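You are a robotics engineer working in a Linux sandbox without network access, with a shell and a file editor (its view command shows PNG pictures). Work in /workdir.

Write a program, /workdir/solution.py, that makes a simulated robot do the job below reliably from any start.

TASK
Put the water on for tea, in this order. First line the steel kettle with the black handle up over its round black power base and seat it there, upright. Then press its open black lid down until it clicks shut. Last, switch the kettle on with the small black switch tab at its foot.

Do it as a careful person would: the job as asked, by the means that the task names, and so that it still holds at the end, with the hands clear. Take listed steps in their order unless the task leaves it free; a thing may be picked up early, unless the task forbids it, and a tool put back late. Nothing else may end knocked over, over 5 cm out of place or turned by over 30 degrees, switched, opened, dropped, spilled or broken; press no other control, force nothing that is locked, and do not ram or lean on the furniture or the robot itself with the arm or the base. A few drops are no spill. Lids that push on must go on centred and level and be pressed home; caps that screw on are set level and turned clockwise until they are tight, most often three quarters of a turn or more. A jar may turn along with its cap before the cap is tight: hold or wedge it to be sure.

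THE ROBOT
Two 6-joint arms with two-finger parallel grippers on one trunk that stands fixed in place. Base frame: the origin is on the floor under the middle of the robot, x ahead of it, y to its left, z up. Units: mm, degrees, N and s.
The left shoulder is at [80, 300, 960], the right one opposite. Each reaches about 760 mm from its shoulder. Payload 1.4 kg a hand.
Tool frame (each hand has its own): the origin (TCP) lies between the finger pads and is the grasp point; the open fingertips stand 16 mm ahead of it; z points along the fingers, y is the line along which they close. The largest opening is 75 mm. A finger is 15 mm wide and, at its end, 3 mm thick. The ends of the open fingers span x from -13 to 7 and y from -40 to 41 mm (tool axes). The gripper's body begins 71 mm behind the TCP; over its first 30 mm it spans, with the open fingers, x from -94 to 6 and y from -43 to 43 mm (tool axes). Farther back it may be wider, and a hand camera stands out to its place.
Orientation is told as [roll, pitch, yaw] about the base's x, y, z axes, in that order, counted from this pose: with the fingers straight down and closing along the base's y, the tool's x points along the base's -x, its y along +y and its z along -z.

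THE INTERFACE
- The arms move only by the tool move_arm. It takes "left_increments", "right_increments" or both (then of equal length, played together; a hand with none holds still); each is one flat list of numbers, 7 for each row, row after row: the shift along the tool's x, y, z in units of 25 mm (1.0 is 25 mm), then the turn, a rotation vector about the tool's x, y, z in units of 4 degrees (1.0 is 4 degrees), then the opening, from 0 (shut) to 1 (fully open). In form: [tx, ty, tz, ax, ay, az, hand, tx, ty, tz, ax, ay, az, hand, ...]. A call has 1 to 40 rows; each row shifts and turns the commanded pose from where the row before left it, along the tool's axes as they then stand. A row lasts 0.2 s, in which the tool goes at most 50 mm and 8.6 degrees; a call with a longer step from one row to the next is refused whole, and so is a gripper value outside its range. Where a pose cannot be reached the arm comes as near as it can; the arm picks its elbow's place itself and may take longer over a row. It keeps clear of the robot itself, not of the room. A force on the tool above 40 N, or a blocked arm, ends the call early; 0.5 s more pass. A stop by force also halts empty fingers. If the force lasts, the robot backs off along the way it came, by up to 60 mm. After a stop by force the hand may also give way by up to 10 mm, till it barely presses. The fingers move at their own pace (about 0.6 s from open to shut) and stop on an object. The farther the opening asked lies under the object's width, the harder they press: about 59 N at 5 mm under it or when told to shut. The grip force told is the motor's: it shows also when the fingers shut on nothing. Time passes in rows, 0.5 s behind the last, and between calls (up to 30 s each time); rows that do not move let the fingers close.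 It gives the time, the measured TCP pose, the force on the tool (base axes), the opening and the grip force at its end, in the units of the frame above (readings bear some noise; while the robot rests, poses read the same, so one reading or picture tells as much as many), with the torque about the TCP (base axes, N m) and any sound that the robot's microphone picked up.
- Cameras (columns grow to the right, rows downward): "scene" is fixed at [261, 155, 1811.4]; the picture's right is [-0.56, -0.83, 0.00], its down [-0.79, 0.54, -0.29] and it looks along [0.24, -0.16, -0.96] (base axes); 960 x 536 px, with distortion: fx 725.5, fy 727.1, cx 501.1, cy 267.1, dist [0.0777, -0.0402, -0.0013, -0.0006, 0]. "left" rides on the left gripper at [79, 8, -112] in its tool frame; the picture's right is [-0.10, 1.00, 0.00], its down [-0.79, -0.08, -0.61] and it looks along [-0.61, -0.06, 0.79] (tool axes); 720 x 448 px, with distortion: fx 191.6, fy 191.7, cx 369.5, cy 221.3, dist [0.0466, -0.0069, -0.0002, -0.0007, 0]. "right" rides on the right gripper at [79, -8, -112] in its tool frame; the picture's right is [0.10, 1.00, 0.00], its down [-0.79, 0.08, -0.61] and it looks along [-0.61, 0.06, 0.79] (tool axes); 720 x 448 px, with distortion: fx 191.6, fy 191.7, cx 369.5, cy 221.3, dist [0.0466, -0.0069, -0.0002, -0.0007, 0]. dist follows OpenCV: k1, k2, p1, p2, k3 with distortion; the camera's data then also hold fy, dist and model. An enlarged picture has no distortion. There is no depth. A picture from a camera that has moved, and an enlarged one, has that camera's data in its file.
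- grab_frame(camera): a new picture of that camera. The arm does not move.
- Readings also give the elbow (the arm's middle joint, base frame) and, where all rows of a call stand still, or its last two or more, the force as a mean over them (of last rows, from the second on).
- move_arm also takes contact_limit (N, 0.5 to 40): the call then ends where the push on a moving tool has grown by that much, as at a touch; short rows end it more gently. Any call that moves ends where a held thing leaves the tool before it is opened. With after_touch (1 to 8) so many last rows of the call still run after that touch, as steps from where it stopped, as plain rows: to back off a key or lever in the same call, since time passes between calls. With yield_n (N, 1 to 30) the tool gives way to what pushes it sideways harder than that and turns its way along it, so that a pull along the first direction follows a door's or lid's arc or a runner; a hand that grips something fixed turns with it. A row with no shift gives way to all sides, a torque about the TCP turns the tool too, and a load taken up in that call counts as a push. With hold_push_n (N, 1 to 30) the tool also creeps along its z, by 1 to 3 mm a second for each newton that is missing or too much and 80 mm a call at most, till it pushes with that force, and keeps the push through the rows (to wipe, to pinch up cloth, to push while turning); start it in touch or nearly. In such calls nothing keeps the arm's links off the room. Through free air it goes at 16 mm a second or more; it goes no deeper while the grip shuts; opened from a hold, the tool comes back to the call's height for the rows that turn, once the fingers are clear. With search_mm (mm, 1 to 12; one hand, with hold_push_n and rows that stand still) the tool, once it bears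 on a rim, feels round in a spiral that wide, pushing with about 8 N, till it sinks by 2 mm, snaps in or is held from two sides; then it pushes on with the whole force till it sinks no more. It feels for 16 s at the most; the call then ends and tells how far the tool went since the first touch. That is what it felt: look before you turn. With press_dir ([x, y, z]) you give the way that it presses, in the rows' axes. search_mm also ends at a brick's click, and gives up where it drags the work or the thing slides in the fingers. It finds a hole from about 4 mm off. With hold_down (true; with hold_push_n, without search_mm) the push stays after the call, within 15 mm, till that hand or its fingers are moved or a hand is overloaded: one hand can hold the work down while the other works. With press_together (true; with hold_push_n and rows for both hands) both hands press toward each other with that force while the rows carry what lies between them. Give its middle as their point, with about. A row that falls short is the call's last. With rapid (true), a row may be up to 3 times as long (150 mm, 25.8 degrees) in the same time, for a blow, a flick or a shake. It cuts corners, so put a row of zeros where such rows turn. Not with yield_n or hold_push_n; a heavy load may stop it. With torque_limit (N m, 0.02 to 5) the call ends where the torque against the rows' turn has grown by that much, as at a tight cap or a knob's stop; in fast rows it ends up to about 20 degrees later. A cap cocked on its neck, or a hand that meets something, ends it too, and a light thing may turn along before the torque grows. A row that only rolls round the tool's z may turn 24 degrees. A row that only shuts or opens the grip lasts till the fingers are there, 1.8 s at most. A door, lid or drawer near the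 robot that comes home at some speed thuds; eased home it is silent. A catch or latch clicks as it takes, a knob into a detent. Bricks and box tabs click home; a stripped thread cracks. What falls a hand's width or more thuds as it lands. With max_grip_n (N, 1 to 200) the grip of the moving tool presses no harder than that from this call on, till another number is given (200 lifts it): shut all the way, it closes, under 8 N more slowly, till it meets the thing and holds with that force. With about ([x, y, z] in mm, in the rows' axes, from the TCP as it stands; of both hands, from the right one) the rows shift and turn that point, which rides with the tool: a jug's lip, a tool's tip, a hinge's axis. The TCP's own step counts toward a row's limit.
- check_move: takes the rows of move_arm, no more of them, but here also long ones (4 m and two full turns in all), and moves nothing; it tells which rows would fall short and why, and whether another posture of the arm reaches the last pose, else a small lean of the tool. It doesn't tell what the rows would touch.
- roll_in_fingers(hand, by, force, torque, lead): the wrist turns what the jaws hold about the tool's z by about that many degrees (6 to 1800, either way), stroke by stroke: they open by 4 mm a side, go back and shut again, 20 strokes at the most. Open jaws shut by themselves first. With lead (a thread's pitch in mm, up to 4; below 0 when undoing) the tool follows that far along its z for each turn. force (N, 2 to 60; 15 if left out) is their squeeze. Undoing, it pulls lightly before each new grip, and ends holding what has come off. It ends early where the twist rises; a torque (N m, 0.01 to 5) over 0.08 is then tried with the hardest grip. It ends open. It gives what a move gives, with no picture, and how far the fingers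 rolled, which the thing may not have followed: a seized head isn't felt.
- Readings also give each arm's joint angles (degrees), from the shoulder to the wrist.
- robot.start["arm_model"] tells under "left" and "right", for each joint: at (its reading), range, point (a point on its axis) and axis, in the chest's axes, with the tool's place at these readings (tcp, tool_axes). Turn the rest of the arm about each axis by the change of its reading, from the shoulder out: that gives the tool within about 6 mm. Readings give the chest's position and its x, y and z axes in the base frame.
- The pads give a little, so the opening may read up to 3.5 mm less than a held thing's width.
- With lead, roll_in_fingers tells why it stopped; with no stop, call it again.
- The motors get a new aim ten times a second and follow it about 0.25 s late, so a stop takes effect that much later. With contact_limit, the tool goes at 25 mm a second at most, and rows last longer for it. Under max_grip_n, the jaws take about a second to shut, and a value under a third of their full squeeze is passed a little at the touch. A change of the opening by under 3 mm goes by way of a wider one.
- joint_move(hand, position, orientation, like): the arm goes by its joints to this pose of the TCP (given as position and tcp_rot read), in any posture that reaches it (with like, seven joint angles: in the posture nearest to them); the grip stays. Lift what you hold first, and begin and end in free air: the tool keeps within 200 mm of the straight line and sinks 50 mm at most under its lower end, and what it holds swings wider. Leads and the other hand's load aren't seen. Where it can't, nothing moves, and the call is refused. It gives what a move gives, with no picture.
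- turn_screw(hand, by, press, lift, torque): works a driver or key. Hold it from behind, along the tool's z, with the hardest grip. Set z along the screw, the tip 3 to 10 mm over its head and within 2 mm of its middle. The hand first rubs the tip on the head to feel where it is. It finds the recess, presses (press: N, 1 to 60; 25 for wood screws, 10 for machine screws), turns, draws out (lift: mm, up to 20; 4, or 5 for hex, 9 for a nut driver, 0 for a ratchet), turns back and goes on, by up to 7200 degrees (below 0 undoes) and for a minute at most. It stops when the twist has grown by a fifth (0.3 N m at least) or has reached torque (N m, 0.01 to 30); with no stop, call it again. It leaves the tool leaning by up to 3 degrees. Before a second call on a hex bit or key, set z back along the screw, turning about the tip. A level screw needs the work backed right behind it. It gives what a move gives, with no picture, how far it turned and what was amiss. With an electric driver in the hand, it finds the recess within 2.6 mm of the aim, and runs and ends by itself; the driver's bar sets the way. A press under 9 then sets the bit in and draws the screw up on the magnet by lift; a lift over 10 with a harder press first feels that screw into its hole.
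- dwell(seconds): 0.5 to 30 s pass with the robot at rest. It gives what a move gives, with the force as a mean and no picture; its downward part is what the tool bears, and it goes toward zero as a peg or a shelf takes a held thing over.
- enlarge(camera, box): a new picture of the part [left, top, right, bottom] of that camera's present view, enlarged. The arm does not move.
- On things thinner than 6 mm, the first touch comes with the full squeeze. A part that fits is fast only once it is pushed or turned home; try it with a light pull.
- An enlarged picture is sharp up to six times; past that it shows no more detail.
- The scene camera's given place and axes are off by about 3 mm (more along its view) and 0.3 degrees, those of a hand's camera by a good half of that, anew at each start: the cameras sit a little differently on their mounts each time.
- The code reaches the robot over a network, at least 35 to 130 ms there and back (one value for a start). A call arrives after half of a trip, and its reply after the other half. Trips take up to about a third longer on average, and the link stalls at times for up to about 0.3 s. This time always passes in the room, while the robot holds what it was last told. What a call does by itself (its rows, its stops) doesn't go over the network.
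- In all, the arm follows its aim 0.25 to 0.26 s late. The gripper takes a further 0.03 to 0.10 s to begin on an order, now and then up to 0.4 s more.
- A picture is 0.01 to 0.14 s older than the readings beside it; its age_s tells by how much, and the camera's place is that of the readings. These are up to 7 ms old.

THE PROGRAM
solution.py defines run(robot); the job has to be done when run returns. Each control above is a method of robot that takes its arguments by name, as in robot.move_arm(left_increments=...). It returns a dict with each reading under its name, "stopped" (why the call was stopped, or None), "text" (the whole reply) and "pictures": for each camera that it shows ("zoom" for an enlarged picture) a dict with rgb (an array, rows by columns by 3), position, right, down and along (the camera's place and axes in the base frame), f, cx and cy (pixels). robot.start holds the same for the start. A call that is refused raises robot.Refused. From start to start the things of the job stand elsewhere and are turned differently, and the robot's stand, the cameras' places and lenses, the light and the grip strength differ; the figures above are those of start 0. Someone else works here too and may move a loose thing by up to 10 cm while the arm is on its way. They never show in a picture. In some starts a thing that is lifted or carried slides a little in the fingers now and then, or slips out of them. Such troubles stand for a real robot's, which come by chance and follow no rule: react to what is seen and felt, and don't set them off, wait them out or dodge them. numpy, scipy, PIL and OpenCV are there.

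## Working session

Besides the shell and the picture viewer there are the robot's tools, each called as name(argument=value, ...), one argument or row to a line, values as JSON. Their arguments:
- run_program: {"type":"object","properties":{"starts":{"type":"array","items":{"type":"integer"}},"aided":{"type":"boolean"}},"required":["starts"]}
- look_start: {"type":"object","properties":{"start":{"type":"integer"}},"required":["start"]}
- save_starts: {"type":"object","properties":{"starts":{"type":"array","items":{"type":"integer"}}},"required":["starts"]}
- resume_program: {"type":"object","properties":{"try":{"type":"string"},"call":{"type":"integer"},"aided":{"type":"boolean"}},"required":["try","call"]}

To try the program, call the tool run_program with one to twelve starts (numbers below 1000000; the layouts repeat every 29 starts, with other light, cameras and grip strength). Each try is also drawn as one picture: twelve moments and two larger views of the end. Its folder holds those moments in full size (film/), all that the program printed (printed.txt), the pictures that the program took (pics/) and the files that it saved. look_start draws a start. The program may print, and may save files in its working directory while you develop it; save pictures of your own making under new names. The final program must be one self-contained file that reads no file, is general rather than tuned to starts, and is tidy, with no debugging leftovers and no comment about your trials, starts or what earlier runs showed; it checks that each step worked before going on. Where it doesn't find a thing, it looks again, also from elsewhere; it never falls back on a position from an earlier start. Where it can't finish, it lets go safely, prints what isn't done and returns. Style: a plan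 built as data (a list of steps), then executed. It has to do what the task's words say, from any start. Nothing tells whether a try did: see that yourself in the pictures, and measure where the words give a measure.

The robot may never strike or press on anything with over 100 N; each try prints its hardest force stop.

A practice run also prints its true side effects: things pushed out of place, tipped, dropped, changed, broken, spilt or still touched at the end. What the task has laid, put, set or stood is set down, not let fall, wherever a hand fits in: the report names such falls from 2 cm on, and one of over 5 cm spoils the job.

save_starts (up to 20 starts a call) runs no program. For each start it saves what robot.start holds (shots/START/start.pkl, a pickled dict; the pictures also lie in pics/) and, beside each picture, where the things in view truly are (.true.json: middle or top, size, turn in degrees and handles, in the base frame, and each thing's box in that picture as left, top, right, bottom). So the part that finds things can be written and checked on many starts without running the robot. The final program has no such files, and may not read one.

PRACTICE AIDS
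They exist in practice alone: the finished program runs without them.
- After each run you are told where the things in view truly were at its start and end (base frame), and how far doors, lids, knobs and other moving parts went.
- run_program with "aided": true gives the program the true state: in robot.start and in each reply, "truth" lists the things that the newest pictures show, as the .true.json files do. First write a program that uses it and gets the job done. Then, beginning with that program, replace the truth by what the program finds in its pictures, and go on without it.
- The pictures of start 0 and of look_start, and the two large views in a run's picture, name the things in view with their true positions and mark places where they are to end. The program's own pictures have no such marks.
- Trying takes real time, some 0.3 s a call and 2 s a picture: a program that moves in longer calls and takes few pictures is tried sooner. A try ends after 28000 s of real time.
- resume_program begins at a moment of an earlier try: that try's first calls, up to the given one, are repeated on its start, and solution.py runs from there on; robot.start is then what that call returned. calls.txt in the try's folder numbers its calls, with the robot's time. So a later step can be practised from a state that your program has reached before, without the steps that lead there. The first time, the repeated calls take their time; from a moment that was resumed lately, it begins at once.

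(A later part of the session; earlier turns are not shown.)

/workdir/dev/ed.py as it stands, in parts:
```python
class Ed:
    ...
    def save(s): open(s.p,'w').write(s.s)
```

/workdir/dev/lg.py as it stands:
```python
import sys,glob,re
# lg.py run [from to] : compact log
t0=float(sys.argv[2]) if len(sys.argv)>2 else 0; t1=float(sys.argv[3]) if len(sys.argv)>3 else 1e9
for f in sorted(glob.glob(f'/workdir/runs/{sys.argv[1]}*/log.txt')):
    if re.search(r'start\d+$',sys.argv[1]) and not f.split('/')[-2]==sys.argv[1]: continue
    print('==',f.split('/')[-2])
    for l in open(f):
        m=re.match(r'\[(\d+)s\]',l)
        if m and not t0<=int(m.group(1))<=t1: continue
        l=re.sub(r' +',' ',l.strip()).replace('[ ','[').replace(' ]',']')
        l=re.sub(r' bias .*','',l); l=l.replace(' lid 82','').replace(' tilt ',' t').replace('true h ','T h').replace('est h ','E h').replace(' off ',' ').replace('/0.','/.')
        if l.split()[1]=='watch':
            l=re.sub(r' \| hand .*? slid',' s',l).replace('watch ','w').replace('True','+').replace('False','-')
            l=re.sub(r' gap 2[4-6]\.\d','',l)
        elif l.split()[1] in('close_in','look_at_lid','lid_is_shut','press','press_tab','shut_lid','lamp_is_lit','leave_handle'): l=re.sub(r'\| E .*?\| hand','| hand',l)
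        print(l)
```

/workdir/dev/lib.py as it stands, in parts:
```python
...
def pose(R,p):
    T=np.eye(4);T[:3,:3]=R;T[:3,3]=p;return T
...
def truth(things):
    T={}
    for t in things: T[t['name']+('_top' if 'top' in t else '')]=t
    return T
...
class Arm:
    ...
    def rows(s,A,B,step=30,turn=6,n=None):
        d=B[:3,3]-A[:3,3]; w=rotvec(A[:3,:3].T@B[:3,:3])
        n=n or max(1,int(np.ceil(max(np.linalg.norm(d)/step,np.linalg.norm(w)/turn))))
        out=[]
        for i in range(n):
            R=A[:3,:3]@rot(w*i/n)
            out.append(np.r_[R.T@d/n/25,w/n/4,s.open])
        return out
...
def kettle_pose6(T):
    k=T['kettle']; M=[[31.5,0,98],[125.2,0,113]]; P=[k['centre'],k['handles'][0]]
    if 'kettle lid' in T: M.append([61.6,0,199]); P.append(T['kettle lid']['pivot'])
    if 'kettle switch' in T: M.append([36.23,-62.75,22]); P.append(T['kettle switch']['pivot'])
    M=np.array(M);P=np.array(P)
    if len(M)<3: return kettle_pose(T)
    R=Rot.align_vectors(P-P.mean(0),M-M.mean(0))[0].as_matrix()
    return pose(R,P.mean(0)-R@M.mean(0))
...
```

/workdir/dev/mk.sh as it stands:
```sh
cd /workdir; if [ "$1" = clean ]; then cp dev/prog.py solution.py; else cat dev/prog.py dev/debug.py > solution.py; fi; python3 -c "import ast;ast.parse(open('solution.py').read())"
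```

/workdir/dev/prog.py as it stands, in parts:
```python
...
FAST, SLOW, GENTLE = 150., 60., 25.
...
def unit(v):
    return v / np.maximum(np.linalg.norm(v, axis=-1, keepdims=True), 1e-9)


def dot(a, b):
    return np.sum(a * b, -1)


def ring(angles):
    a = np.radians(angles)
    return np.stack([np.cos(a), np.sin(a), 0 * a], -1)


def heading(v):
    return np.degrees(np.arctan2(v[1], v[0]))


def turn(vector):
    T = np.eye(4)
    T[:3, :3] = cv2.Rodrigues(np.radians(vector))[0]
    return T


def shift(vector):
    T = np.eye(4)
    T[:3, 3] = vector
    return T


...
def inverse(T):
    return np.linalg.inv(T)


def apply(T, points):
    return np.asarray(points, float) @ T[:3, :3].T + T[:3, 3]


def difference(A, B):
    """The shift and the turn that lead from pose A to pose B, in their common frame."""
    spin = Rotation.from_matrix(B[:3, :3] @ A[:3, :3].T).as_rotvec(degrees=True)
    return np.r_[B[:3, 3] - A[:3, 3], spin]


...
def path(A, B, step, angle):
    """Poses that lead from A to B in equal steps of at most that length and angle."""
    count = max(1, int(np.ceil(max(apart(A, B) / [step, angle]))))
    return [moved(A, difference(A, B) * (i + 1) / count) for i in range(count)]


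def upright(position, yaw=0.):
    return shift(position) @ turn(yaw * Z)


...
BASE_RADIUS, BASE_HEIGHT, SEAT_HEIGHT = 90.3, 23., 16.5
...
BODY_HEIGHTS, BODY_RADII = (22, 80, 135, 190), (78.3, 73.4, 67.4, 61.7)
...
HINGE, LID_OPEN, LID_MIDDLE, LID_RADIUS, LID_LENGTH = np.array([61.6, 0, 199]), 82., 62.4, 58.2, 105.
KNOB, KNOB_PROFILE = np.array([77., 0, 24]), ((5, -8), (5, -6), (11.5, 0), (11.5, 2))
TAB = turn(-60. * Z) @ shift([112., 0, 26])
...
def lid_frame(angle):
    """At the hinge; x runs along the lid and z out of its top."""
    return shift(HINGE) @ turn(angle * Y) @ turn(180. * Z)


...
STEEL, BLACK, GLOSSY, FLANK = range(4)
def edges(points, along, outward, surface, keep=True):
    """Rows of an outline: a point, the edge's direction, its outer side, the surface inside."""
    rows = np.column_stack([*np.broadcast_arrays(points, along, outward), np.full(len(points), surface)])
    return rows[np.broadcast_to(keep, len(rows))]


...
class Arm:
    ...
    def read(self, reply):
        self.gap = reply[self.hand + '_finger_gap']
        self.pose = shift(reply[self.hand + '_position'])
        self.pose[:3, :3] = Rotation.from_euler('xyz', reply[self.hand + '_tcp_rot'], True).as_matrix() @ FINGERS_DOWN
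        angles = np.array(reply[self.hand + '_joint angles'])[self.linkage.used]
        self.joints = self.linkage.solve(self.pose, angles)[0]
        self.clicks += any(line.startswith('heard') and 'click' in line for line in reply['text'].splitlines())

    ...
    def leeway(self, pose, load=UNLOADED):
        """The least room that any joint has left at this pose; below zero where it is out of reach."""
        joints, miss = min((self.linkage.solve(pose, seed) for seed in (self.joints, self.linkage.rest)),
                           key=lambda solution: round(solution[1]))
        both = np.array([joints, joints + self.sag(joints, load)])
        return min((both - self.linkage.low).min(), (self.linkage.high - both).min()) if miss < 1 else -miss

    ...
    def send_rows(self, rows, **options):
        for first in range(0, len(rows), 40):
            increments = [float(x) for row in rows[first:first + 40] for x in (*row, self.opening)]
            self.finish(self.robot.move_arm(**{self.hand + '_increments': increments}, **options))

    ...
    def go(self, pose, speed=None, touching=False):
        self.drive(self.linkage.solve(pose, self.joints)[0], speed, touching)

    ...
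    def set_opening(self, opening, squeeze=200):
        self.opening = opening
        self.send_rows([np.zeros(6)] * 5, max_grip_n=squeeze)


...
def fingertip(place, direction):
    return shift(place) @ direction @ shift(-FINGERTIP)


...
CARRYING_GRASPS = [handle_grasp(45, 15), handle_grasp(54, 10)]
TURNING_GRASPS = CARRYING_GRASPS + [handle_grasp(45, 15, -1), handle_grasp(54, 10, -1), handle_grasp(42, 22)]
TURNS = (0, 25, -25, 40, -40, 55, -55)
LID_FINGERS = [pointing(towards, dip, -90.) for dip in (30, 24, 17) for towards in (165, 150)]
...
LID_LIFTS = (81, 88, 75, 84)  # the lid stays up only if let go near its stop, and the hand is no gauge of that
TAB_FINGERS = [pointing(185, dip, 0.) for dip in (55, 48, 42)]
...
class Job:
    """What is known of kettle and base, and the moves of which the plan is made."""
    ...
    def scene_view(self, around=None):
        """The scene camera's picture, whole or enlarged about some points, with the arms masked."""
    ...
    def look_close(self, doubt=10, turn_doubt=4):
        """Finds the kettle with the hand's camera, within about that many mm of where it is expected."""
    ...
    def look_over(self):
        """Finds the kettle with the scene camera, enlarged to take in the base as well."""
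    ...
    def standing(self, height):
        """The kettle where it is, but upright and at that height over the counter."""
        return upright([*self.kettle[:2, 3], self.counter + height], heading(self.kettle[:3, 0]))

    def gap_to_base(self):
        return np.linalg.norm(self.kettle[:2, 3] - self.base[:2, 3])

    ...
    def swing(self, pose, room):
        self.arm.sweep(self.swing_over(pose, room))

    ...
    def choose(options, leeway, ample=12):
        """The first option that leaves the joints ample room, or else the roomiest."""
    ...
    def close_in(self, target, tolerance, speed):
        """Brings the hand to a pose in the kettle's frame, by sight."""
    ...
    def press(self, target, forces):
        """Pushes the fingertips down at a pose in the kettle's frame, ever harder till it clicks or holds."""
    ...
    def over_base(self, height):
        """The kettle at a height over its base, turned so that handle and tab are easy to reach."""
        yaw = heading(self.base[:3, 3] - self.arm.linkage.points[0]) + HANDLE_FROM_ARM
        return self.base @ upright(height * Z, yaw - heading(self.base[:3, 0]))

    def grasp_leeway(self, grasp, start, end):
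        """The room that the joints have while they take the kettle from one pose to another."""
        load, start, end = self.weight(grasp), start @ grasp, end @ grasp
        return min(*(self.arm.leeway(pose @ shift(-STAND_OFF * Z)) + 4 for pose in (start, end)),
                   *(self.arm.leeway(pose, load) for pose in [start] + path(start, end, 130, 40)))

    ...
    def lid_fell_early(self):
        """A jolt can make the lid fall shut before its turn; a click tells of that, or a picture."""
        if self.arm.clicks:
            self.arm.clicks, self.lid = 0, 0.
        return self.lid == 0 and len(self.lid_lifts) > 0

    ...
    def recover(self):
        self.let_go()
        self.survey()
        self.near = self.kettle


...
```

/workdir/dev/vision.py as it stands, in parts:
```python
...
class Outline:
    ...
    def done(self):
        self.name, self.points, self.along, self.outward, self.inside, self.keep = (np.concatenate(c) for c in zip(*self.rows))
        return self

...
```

```bash
cd /workdir && python3 dev/lg.py 057_start117 0 2000 | cut -c1-230 | grep -v close_in | head -120
```

```text
== 057_start117
[1s] survey K119/.86 B58/.64 | T h-0 t0.1 [-202. -181.6] | E h-0 t0.4/.0 [-201.7 -180.8]
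[1s] survey K139/.99 K120/.87 K120/.87 b56/.62 | T h-0 t0.1 [-202. -181.6] | E h1 t0.4/.0 [-201.8 -181.]
[21s] survey K121/.88 K122/.88 b57/.63 | T h-0 t0.1 [-202. -181.6] | E h1 t0.4/.0 [-201.9 -180.9]
[25s] approach | T h-0 t0.1 [-202. -181.6] | E h1 t0.4/.0 [-201.9 -180.9] grasp [0] q [72. 29. 113. -20. 160. 109.]
[37s] take_handle K96/.92 K79/.90 K79/.90 | T h0 t0.1 [-201.7 -182.] | E h2 t0.6/.0 [-202.8 -181.8] | hand [94.1 -1.2 178.6] slid [-0.5 1.2 -0.8] gap 25.7 F 52.9
[37s] will loosen at 9 5.7
[42s] lift_kettle | T h6 t3.2 [-207.4 -170.7] | E h12 t3.5/.0 [-207.9 -169.4] | hand [92.3 -5.7 185.6] slid [-0.5 1.2 -0.8] gap 25.6 F 52.9
[42s] w+ K96/.92 K99/.99 b57/.63 | T h7 t3.2 [-207.2 -171.1] | E h9 t3.3/.0 [-207.6 -171.2] s [-0.9 2. -0.8] F 52.9
[43s] w+ K97/.92 K114/1.00 b57/.63 | T h36 t0.6 [-209.1 -169.] | E h36 t0.9/.0 [-208.9 -168.5] s [-0.9 1.9 -0.7] F 52.9
[45s] w+ K95/.90 K109/.96 b56/.62 | T h33 t2.4 [-181.3 -131.3] | E h33 t2.5/.0 [-181.2 -131.2] s [-1. 2. -0.8] F 52.8
[47s] w+ K97/.91 K101/.95 b43/.57 | T h39 t0.8 [-156.1 -107.5] | E h40 t1.0/.0 [-156.1 -107.7] s [-0.8 2. -0.9] F 52.4
[48s] w+ K93/.89 K99/.96 b39/.58 | T h36 t0.8 [-130.3 -87.] | E h38 t0.8/.0 [-131.3 -88.3] s [-0.7 1.7 -0.7] F 52.7
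[50s] w+ K95/.90 K92/.96 b34/.60 | T h41 t0.8 [-102.4 -70.4] | E h44 t0.6/.0 [-102.8 -71.5] s [-0.9 2. -0.8] F 53.5
[52s] w+ K97/.88 K94/.92 b27/.53 | T h38 t0.7 [-76.1 -55.4] | E h40 t0.7/.0 [-76.7 -57.4] s [-0.3 2.4 2.] F 52.9
[54s] w+ K98/.89 K107/.91 b20/.65 | T h37 t0.2 [-51.4 -37.] | E h40 t0.3/.0 [-51.9 -37.3] s [-0.2 2.4 1.9] F 53.4
[55s] w+ K99/.93 K121/.96 B23/.92 | T h41 t1.0 [-22.7 -18.2] | E h41 t0.9/.5 [-22.5 -18.7] s [-0.3 2.4 2.] F 53.4
[58s] reply ['stopped in row 1 (left hand): the arm was blocked; the commanded pose is now the measured one']
[58s] LOOSENED 29.4 | T h22 t0.7 [-36.5 -32.] | E h41 t0.9/.5 [-22.5 -18.7] | hand [96.5 -3. 164.2] slid [-0.3 2.4 2.] gap 29.4 F 1.7
[60s] reply ['heard: click', 'stopped (left hand): the held thing left the tool; the commanded pose is now the measured one']
[60s] carry_kettle TROUBLE stopped (left hand): the held thing left the tool; the commanded pose is now the measured one | T h22 t4.8 [-29.6 -34.2] lid -0 | E h194 t20.3/.5 [75.5 -16.1] | hand [44.5 -6.3 283.1] slid [-0.3 2.4 2.] 
[60s] wTROUBLE the hand does not see the kettle where it was K12/.11 K12/.16 K17/.19 | T h22 t4.8 [-29.6 -34.2] lid -0 | E h194 t20.3/.5 [75.5 -16.1] s [-0.3 2.4 2.] gap 14.5 F 0.1
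[60s] wTROUBLE the hand does not see the kettle where it was K16/.14 K36/.40 K12/.11 K14/.17 K18/.19 | T h22 t4.8 [-29.6 -34.2] lid -0 | E h194 t20.3/.5 [75.5 -16.1] s [-0.3 2.4 2.] gap 14.5 F 0.1
[75s] grip back 0.0
[75s] put_down TROUBLE the kettle has slipped out of the fingers K17/.14 K36/.40 | T h22 t4.8 [-29.6 -34.2] lid -0 | E h194 t20.3/.5 [75.5 -16.1] | hand [93.1 -2.1 177.7] slid [-0.3 2.4 2.] gap 0.0 F 4.4
[81s] let_go | T h22 t4.8 [-29.6 -34.2] lid -0 | E h194 t20.3/.5 [75.5 -16.1] | hand [163.6 -64.2 183.5]
[81s] survey K28/.19 K129/.96 LID=0 b13/.76 B26/.29 | T h22 t4.8 [-29.6 -34.2] lid -0 | E h15 t4.0/.5 [-27.9 -31.9] | hand [163.6 -64.2 183.5]
[81s] is_seated False | T h22 t4.8 [-29.6 -34.2] lid -0 | E h15 t4.0/.5 [-27.9 -31.9] | hand [115.7 -16.1 268.6]
[98s] survey K130/.96 b12/.80 B27/.30 | T h22 t4.8 [-29.6 -34.2] lid -0 | E h14 t4.0/.5 [-27.7 -31.7] | hand [115.7 -16.1 268.6]
[120s] reply ['stopped in row 4 (left hand): the held thing left the tool; the commanded pose is now the measured one']
[120s] lift_lid TROUBLE stopped in row 4 (left hand): the held thing left the tool; the commanded pose is now the measured one K98/.90 K47/.82 | T h23 t0.6 [-27. -34.5] lid -0 | E h14 t4.0/.5 [-27.7 -31.7] | hand [-1.1 -6.6 230.2]
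[122s] let_go | T h23 t0.2 [-25.4 -35.7] lid -0 | E h14 t4.0/.5 [-27.7 -31.7] | hand [43.2 -78.5 275.2]
[122s] survey K133/.99 b17/.85 | T h23 t0.2 [-25.4 -35.7] lid -0 | E h19 t0.6/.0 [-24.7 -35.1] | hand [43.2 -78.5 275.2]
[122s] is_seated False | T h23 t0.2 [-25.4 -35.7] lid -0 | E h19 t0.6/.0 [-24.7 -35.1] | hand [13.2 -86.9 267.7]
[124s] survey K132/.98 b18/.95 | T h23 t0.2 [-25.4 -35.7] lid -0 | E h19 t0.6/.0 [-25.3 -36.] | hand [13.2 -86.9 267.7]
[162s] lift_lid K100/.93 K35/.69 K35/.69 K31/.74 | T h22 t4.5 [-23.5 -35.5] lid -0 | E h19 t0.6/.0 [-25.3 -36.] | hand [159.3 -16.3 223.4]
[162s] survey K130/.96 LID=0 b16/.89 | T h22 t4.5 [-23.5 -35.5] lid -0 | E h18 t3.8/.0 [-24.8 -36.9] | hand [159.3 -16.3 223.4]
[183s] reply ['stopped in row 1 (left hand): the arm was blocked; the commanded pose is now the measured one']
[183s] lift_lid TROUBLE stopped in row 1 (left hand): the arm was blocked; the commanded pose is now the measured one K84/.85 K29/.76 K29/.76 K29/.76 | T h22 t4.5 [-23.5 -35.5] lid -0 | E h18 t3.8/.0 [-24.8 -36.9] | hand [-10.1 -3
[187s] let_go | T h22 t4.8 [-24.9 -35.3] lid -0 | E h18 t3.8/.0 [-24.8 -36.9] | hand [47.9 -65.2 242.]
[187s] survey K141/.97 b10/.83 B27/.30 | T h22 t4.8 [-24.9 -35.3] lid -0 | E h18 t3.8/.0 [-24.9 -36.6] | hand [47.9 -65.2 242.]
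[187s] is_seated False | T h22 t4.8 [-24.9 -35.3] lid -0 | E h18 t3.8/.0 [-24.9 -36.6] | hand [31.2 -59.9 236.1]
[188s] survey K142/.97 b10/.83 B27/.30 | T h22 t4.8 [-24.9 -35.3] lid -0 | E h17 t3.9/.0 [-24.8 -36.5] | hand [31.2 -59.9 236.1]
[201s] lift_lid TROUBLE the hand does not see the kettle where it was K81/.93 K24/.63 K24/.63 K29/.67 | T h22 t4.8 [-24.9 -35.3] lid -0 | E h17 t3.9/.0 [-24.8 -36.5] | hand [16.5 -33.8 241.8]
[210s] let_go | T h22 t4.8 [-24.9 -35.3] lid -0 | E h17 t3.9/.0 [-24.8 -36.5] | hand [74.5 -95.3 281.3]
[210s] survey K150/.97 b17/.89 | T h22 t4.8 [-24.9 -35.3] lid -0 | E h17 t3.9/.0 [-25. -36.7] | hand [74.5 -95.3 281.3]
[210s] is_seated False | T h22 t4.8 [-24.9 -35.3] lid -0 | E h17 t3.9/.0 [-25. -36.7] | hand [56.5 -82. 267.9]
[211s] survey K149/.96 b17/.89 | T h22 t4.8 [-24.9 -35.3] lid -0 | E h17 t3.9/.0 [-25.2 -36.7] | hand [56.5 -82. 267.9]
[216s] survey K149/.96 b16/.84 | T h22 t4.8 [-24.9 -35.3] lid -0 | E h17 t3.9/.0 [-25.3 -36.8] | hand [192.3 -66.6 322.2]
[217s] approach | T h22 t4.8 [-24.9 -35.3] lid -0 | E h17 t3.9/.0 [-25.3 -36.8] | hand [162.8 -63.5 196.7] grasp [0] q [7. 20. 129. -47. 64. 78.]
[231s] take_handle K81/.92 K104/.95 | T h22 t4.8 [-25.5 -36.] lid -0 | E h17 t4.0/.0 [-26.1 -36.9] | hand [96.1 -2.8 177.8] slid [-0.6 1.7 -0.4] gap 25.6 F 52.8
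[235s] lift_kettle | T h47 t25.3 [-87.2 -33.3] lid -0 | E h73 t3.9/.0 [-1.8 -32.8] | hand [92.8 -3.8 225.7] slid [-0.6 1.7 -0.4] gap 36.6 F 6.1
[235s] carry_kettle TROUBLE the kettle has slid in the fingers K35/.49 K38/.51 K53/.63 K24/.25 K118/.99 | T h55 t27.7 [-73.5 -67.1] lid -0 | E h48 t27.5/.0 [-74.2 -68.7] | hand [116.9 -2.4 202.9] slid [3.3 -1.2 -3.1] gap 36.6 F 6.
[235s] wTROUBLE the hand does not see the kettle where it was K11/.11 K21/.36 K21/.29 | T h55 t27.8 [-74. -67.1] lid -0 | E h48 t27.5/.0 [-74.2 -68.7] s [3.3 -1.2 -3.1] gap 36.6 F 6.1
[235s] wTROUBLE the hand does not see the kettle where it was K119/.95 K11/.12 K18/.43 K22/.31 | T h54 t28.1 [-74.8 -67.3] lid -0 | E h50 t27.4/.0 [-75.4 -68.6] s [3.6 -1.2 -3.3] gap 36.6 F 6.1
[253s] wTROUBLE the hand does not see the kettle where it was K120/.96 K11/.15 K30/.65 K21/.30 | T h90 t21.7 [-48.2 -53.7] lid -0 | E h89 t21.5/.0 [-48.7 -58.7] s [3.6 -1.1 -3.4] gap 27.2 F 53.3
[259s] wK113/.94 K17/.21 K35/.76 K21/.32 K31/.26 K108/.89 | T h74 t15.4 [-77.7 -75.6] lid -0 | E h72 t14.9/.0 [-78.4 -78.2] s [-5.4 33. -10.1] gap 27.2 F 53.3
[266s] wK51/.82 K115/.93 | T h53 t18.7 [-113.8 -94.9] lid -0 | E h50 t18.1/.0 [-114.5 -97.1] s [-7. 30.2 -10.4] gap 27.2 F 52.9
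[268s] wK52/.83 K114/.94 | T h60 t19.2 [-116.2 -94.9] lid -0 | E h56 t18.7/.0 [-117.2 -96.6] s [-7.2 29.5 -10.7] gap 27.2 F 52.7
[270s] wK49/.83 K115/.93 | T h64 t19.6 [-130.1 -112.1] lid -0 | E h59 t19.2/.0 [-131.1 -114.3] s [-7.4 29. -10.7] gap 27.2 F 53.1
[272s] wK51/.86 K118/.91 | T h66 t20.2 [-144.6 -127.7] lid -0 | E h61 t19.4/.0 [-144.8 -130.] s [-7.4 29. -10.6] gap 27.2 F 52.9
[293s] leave_handle K112/.86 K67/.92 | T h-0 t0.2 [-154.2 -128.6] lid -0 | hand [163.1 -64.8 202.7]
[293s] put_down | T h-0 t0.2 [-154.2 -128.6] lid -0 | E h-9 t0.7/.0 [-155.8 -128.5] | hand [163.1 -64.8 202.7]
[295s] let_go | T h-0 t0.2 [-154.2 -128.6] lid -0 | E h-9 t0.7/.0 [-155.8 -128.5] | hand [162.7 -65. 202.]
[295s] survey K119/1.00 b50/.57 | T h-0 t0.2 [-154.2 -128.6] lid -0 | E h2 t0.6/.0 [-155. -131.1] | hand [162.7 -65. 202.]
[295s] is_seated False | T h-0 t0.2 [-154.2 -128.6] lid -0 | E h2 t0.6/.0 [-155. -131.1] | hand [142.5 -50.5 187.3]
[296s] survey K119/1.00 b47/.54 | T h-0 t0.2 [-154.2 -128.6] lid -0 | E h2 t0.6/.0 [-155. -130.9] | hand [142.5 -50.5 187.3]
[299s] survey K118/1.00 b49/.57 | T h-0 t0.2 [-154.2 -128.6] lid -0 | E h2 t0.6/.0 [-154.8 -129.9] | hand [176.4 -98. 372.6]
[301s] approach | T h-0 t0.2 [-154.2 -128.6] lid -0 | E h2 t0.6/.0 [-154.8 -129.9] | hand [164.5 -64.3 195.3] grasp [0] q [48. 10. 149. -58. 114. 83.]
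[316s] take_handle K82/.94 K79/1.00 | T h0 t0.1 [-154.9 -128.8] lid -0 | E h3 t0.7/.0 [-155.7 -129.9] | hand [94.7 -1.7 178.1] slid [-0.9 1.3 -0.3] gap 25.2 F 53.0
[320s] lift_kettle | T h11 t1.7 [-159.2 -124.5] lid -0 | E h21 t1.6/.0 [-154. -125.] | hand [92.9 -4.9 194.6] slid [-0.9 1.3 -0.3] gap 25.1 F 52.6
[320s] w+ K82/.93 K93/.92 b50/.61 | T h13 t1.4 [-158. -125.1] lid -0 | E h19 t1.6/.0 [-158.4 -125.4] s [-1.4 2.1 -0.4] F 52.6
[321s] w+ K82/.93 K95/.90 b51/.64 | T h32 t0.5 [-159.9 -123.5] lid -0 | E h35 t0.6/.0 [-159.9 -124.1] s [-1.3 2.3 -0.4] F 52.8
[323s] w+ K81/.89 K87/.89 b42/.64 | T h33 t0.6 [-129.9 -91.7] lid -0 | E h37 t1.1/.0 [-130.6 -93.] s [-1.1 1.7 -0.5] F 53.1
[325s] w+ K81/.90 K97/.93 b37/.63 | T h34 t0.2 [-104.1 -72.6] lid -0 | E h35 t0.3/.0 [-105.1 -73.9] s [-1.3 1.6 -0.6] F 53.3
[326s] w+ K79/.88 K100/.96 b29/.57 | T h35 t0.6 [-79.5 -54.6] lid -0 | E h36 t0.2/.0 [-79.4 -55.8] s [-1.3 1.6 -0.5] F 53.0
[328s] w+ K81/.88 K93/.85 b17/.59 | T h40 t0.8 [-50.8 -37.7] lid -0 | E h39 t0.6/.0 [-50.6 -37.9] s [-1.3 1.6 -0.5] F 53.1
[330s] w+ K81/.92 K101/.93 B19/.95 | T h37 t0.8 [-27.9 -19.9] lid -0 | E h34 t0.3/.1 [-25.2 -17.5] s [-1.3 1.8 -0.6] F 53.0
[332s] w+ K80/.92 K98/.94 B35/.88 | T h41 t0.4 [-1.5 -1.1] lid -0 | E h42 t0.1/.4 [-0.4 -2.7] s [-1.3 1.4 -0.6] F 53.0
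[333s] w+ K81/.92 K93/.95 B38/.90 | T h21 t0.5 [-2.8 0.4] lid -0 | E h21 t0.9/.4 [-2.9 -0.4] s [-1.3 1.7 -0.4] F 53.0
[335s] w+ K81/.92 K94/.96 B35/.85 | T h21 t0.9 [-3.3 -0.1] lid -0 | E h22 t0.9/.4 [-3. -0.4] s [-1.3 1.8 -0.4] F 53.1
[335s] carry_kettle | T h21 t0.9 [-3.3 -0.1] lid -0 | E h22 t0.9/.4 [-3. -0.4] | hand [93.1 -1.4 178.5] slid [-1.3 1.8 -0.4] gap 25.1 F 53.1
[342s] set_down | T h16 t0.0 [0.1 -0.8] lid -0 | E h10 t1.2/.4 [-5. -1.1] | hand [93.1 -1.4 178.5]
[345s] leave_handle K81/.94 | T h16 t0.0 [0.1 -0.8] lid -0 | hand [163.5 -64.3 199.1]
[345s] is_seated True K90/.97 K117/.94 B43/.93 | T h16 t0.0 [0.1 -0.8] lid -0 | E h16 t0.0/.7 [1.5 0.6] | hand [165.1 -65.7 205.8]
[366s] reply ['stopped in row 4 (left hand): the arm was blocked (hand on something outside); the commanded pose is now the measured one']
[368s] press | T h16 t0.1 [0.4 -0.4] lid -0 | hand [-10. -7.3 245.6]
[369s] shut_lid | T h16 t0.1 [0.4 -0.4] lid -0 | hand [126.1 -6.8 300.4]
[369s] lid_is_shut True K122/1.00 | T h16 t0.1 [0.4 -0.4] lid -0 | hand [128.1 -12.9 275.9]
[392s] reply ['heard: click']
[393s] press | T h16 t0.1 [0.4 -0.4] lid -0 | hand [62.4 -105.9 66.5]
[393s] press_tab | T h16 t0.1 [0.4 -0.4] lid -0 | hand [62.4 -105.9 66.5]
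[393s] lamp_is_lit True K76/.94 | T h16 t0.1 [0.4 -0.4] lid -0 | hand [59.8 -106.7 65.8]
[396s] real 672 cpu 133
```

```bash
cd /workdir && cp dev/prog.py dev/prog_v8.py && python3 - <<'E'
import sys; sys.path.insert(0,'dev'); from ed import Ed
e=Ed()
e.rep("""        if self.gap_to_base() > BASE_RADIUS + BODY_RADII[0]:
            self.free_place = self.standing(0.)
""","""        if self.stands_free():
            self.kettle = self.free_place = self.standing(0.)
        self.read_level = self.arm.pose[2, 3] - (self.kettle @ self.grip)[2, 3]
""")
e.rep("""        return np.linalg.norm(self.kettle[:2, 3] - self.base[:2, 3])
""","""        return np.linalg.norm(self.kettle[:2, 3] - self.base[:2, 3])

    def stands_free(self):
        return self.gap_to_base() > BASE_RADIUS + BODY_RADII[0] - 3
""")
e.rep("""        return hand_view, self.look_over()
""","""        scene_view = self.look_over()
        # A picture from above tells height poorly; a loaded hand is never much higher than it reads.
        excess = (self.kettle @ self.grip)[2, 3] - (self.arm.pose[2, 3] - self.read_level) - 4
        if excess > 0:
            sight = self.kettle[:3, 3] - scene_view.eye
            self.kettle = shift(excess * sight / -sight[2]) @ self.kettle
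        return hand_view, scene_view
""")
e.rep("""        self.close_by, self.lid_lifts = False, list(LID_LIFTS)
""","""        self.read_level = 0.  # how much higher the hand read than it was when it took hold
        self.close_by, self.lid_lifts = False, list(LID_LIFTS)
""")
e.rep("""        while self.lid_fell_early():
""","""        while self.lid_fell_early() and self.stands_free():
""")
e.save()
E
cat > dev/t45.py <<'E'
import sys,pickle,types,json,numpy as np
sys.path.insert(0,'/workdir/dev')
import prog as P, lib
np.set_printoptions(precision=0,suppress=True,linewidth=200)
for s in range(20):
    T=lib.truth(json.load(open(f'/workdir/shots/{s}/pics/000_scene.true.json'))['things'])
    K=lib.kettle_pose6(T); b=np.array(T['kettle base']['centre'])
    st=pickle.load(open(f'/workdir/shots/{s}/start.pkl','rb'))
    print(s,K[:3,3],round(P.heading(K[:3,0])%360),b,'d',b[:2]-K[:2,3],'baseyaw',T['kettle base']['yaw'],np.array(st['pictures']['scene']['position']))
E
python3 dev/t45.py
```

```text
0 [544. -21. 760.] 225 [627. 175. 771.] d [ 83. 196.] baseyaw -55.0 [ 261.  155. 1811.]
1 [516. -64. 760.] 225 [718. 118. 771.] d [202. 182.] baseyaw -98.0 [ 314.   52. 1857.]
2 [548. -68. 760.] 184 [709. 127. 771.] d [161. 195.] baseyaw 65.0 [ 434.  209. 1831.]
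3 [577.  94. 760.] 211 [733. 267. 771.] d [156. 173.] baseyaw -35.0 [ 294.  320. 1837.]
4 [517. -29. 760.] 193 [706. 142. 771.] d [189. 171.] baseyaw 141.0 [ 343.  279. 1821.]
5 [610.  38. 760.] 222 [720. 215. 771.] d [110. 177.] baseyaw -49.0 [ 327.  167. 1856.]
6 [531. -35. 760.] 225 [727. 113. 771.] d [196. 148.] baseyaw -43.0 [ 306.    6. 2212.]
7 [ 537. -113.  760.] 141 [704.  52. 771.] d [167. 165.] baseyaw -159.0 [ 505.  -63. 1845.]
8 [577. -54. 760.] 225 [723. 160. 771.] d [146. 214.] baseyaw 138.0 [ 384.  -49. 2208.]
9 [559.  29. 760.] 229 [680. 243. 771.] d [121. 214.] baseyaw -141.0 [ 387.   46. 1867.]
10 [572. -18. 760.] 178 [747. 161. 771.] d [175. 179.] baseyaw 158.0 [ 488.  102. 1872.]
11 [515. -62. 760.] 225 [629. 137. 771.] d [114. 199.] baseyaw 4.0 [ 448. -125. 1816.]
12 [533.  64. 760.] 213 [726. 223. 771.] d [193. 159.] baseyaw -149.0 [ 368.  268. 1848.]
13 [569. -46. 760.] 225 [682. 150. 771.] d [113. 196.] baseyaw -122.0 [  97.  178. 2136.]
14 [531. -79. 760.] 225 [672. 139. 771.] d [141. 218.] baseyaw 85.0 [ 362.  -12. 1839.]
15 [538.  -0. 760.] 131 [683. 240. 771.] d [145. 240.] baseyaw -32.0 [ 598.  109. 1856.]
16 [575. -38. 760.] 201 [725. 182. 771.] d [150. 220.] baseyaw 46.0 [ 268.  262. 1813.]
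17 [569. -45. 760.] 225 [690. 211. 771.] d [121. 256.] baseyaw 130.0 [ 162.  113. 1804.]
18 [539. -79. 760.] 129 [701. 134. 771.] d [162. 213.] baseyaw -134.0 [ 538.   78. 2201.]
19 [511. -57. 760.] 149 [660. 155. 771.] d [149. 212.] baseyaw 153.0 [ 503.  155. 2183.]
```

```bash
cd /workdir && cat > dev/t46.py <<'E'
import sys,pickle,types,json,numpy as np
sys.path.insert(0,'/workdir/dev')
from prog import *
from multiprocessing import Pool
np.set_printoptions(precision=0,suppress=True,linewidth=200)
st=pickle.load(open('/workdir/shots/119/start.pkl','rb'))
def one(seed):
    g=np.random.default_rng(seed)
    while True:
        k=np.array([g.uniform(490,630),g.uniform(-140,120),760]); a=g.uniform(32,74); d=g.uniform(200,300); b=k+d*ring(a)
        if 600<b[0]<775 and 30<b[1]<300: break
    yaw=g.uniform(118,238)
    j=Job(types.SimpleNamespace(start=st)); j.kettle=upright(k,yaw); j.base=upright(b)
    seat=j.over_base(SEAT_HEIGHT); best={}
    def lee(o):
        best[o]=max(j.grasp_leeway(gr,j.kettle@turn(o*Z),seat) for gr in CARRYING_GRASPS); return best[o]
    try: ang=j.choose(TURNS,lee,5)
    except Trouble: return k[:2],round(yaw),b[:2],'NO TURN',max(best.values())
    t=99
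    if ang: t=max(j.grasp_leeway(gr,j.kettle,j.kettle@turn(ang*Z)) for gr in TURNING_GRASPS)
    knob=apply(lid_frame(0.),KNOB); arc0=apply(lid_frame(LID_OPEN),KNOB)+40*X
    l=max(min(j.arm.leeway(seat@fingertip(p,o)) for p in (arc0,knob-20*X)) for o in LID_FINGERS)
    tb=max(j.arm.leeway(seat@TAB@fingertip(-12*Z,o)) for o in TAB_FINGERS)
    return k[:2],round(yaw),b[:2],ang,round(min(best[ang],t,l,tb),1),np.round([best[ang],t,l,tb])
with Pool(2) as p:
    n=0;turned=0
    for o in p.imap(one,range(200)):
        n+=1; turned+=o[3]!=0
        if o[4]<4: print(*o,flush=True)
print(n,turned)
E
OMP_NUM_THREADS=1 timeout 570 python3 dev/t46.py
```

```text
200 30
```

```bash
cd /workdir && awk 'length>120 {print FILENAME": "FNR": "$0}' dev/prog.py; python3 - <<'E'
import sys; sys.path.insert(0,'dev'); from ed import Ed
e=Ed()
e.rep("""        rows.append(edges(gauge, Z + slope * out, ring(angle + side), BLACK, dot(unit(eye - gauge), out - slope * Z) > .25))
""","""        facing = dot(unit(eye - gauge), out - slope * Z)
        rows.append(edges(gauge, Z + slope * out, ring(angle + side), BLACK, facing > .25))
""")
e.rep("""        self.command = command
        self.send_rows([difference(np.eye(4), inverse(a) @ b) / np.repeat([25, 4], 3) for a, b in zip(poses, poses[1:])])
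""","""        steps = [difference(np.eye(4), inverse(a) @ b) for a, b in zip(poses, poses[1:])]
        self.command = command
        self.send_rows([step / np.repeat([25, 4], 3) for step in steps])
""")
e.rep("""        arc = [apply(lid_frame(LID_OPEN), KNOB) + 40 * X] + [apply(lid_frame(a), KNOB) - 6 * X + 6 * Z for a in (55, 35, 18)]
        fingers = self.choose(LID_FINGERS, lambda option: min(
            self.arm.leeway(self.near @ fingertip(place, option)) for place in (arc[0], knob - 20 * X)))
        self.arm.set_opening(0.)
        self.swing(self.near @ fingertip(arc[0] + 40 * X + 15 * Z, fingers), 25)
        self.look_close(30)
        self.close_in(fingertip(arc[0], fingers), 4, SLOW)
        clicks = self.arm.clicks
        for place in arc[1:]:
            self.arm.go(self.near @ fingertip(place, fingers), SLOW)
        self.press(fingertip(knob - 8 * X - 4 * Z, fingers), (0, 3) if self.arm.clicks > clicks else (0, 3, 6, 9))
        self.arm.go(self.near @ fingertip(arc[0] + 20 * Z, fingers), FAST)
""","""        behind = apply(lid_frame(LID_OPEN), KNOB) + 40 * X
        fingers = self.choose(LID_FINGERS, lambda option: min(
            self.arm.leeway(self.near @ fingertip(place, option)) for place in (behind, knob - 20 * X)))
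        self.arm.set_opening(0.)
        self.swing(self.near @ fingertip(behind + 40 * X + 15 * Z, fingers), 25)
        self.look_close(30)
        self.close_in(fingertip(behind, fingers), 4, SLOW)
        clicks = self.arm.clicks
        for lid in (55, 35, 18):
            self.arm.go(self.near @ fingertip(apply(lid_frame(lid), KNOB) - 6 * X + 6 * Z, fingers), SLOW)
        self.press(fingertip(knob - 8 * X - 4 * Z, fingers), (0, 3) if self.arm.clicks > clicks else (0, 3, 6, 9))
        self.arm.go(self.near @ fingertip(behind + 20 * Z, fingers), FAST)
""")
e.rep("""    for _ in range(step.attempts):
        try:
            for move in step.moves:
                move(job)
        except Trouble as trouble:
            print(f'While trying to {step.aim}: {trouble}.')
            with suppress(Trouble):
                job.recover()
        if job.grip is not None:
            return False
        with suppress(Trouble):
""","""    \"\"\"Makes the step's moves, anew if need be, till its check shows that it is done.\"\"\"
    setbacks = Trouble, job.robot.Refused
    for _ in range(step.attempts):
        try:
            for move in step.moves:
                move(job)
        except setbacks as setback:
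            print(f'While trying to {step.aim}: {setback}.')
            with suppress(*setbacks):
                job.recover()
        if job.grip is not None:
            return False
        with suppress(*setbacks):
""")
e.save()
E
awk 'length>120 {print FILENAME": "FNR": "$0}' dev/prog.py; python3 -m pyflakes dev/prog.py 2>&1 | head; python3 - <<'E'
import re,ast
s=open('/workdir/dev/prog.py').read()
t=ast.parse(s); names=set()
for n in ast.walk(t):
    if isinstance(n,(ast.FunctionDef,ast.ClassDef)): names.add(n.name)
    if isinstance(n,ast.Name) and isinstance(n.ctx,ast.Store): names.add(n.id)
    if isinstance(n,ast.Attribute) and isinstance(n.ctx,ast.Store): names.add(n.attr)
print([n for n in names if len(re.findall(r'\b'+n+r'\b',s))<2])
E
sh dev/mk.sh
```

```text
dev/prog.py: 220:         rows.append(edges(gauge, Z + slope * out, ring(angle + side), BLACK, dot(unit(eye - gauge), out - slope * Z) > .25))
dev/prog.py: 532:         self.send_rows([difference(np.eye(4), inverse(a) @ b) / np.repeat([25, 4], 3) for a, b in zip(poses, poses[1:])])
dev/prog.py: 1121:         arc = [apply(lid_frame(LID_OPEN), KNOB) + 40 * X] + [apply(lid_frame(a), KNOB) - 6 * X + 6 * Z for a in (55, 35, 18)]
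python3.13: No module named pyflakes
['run']
```

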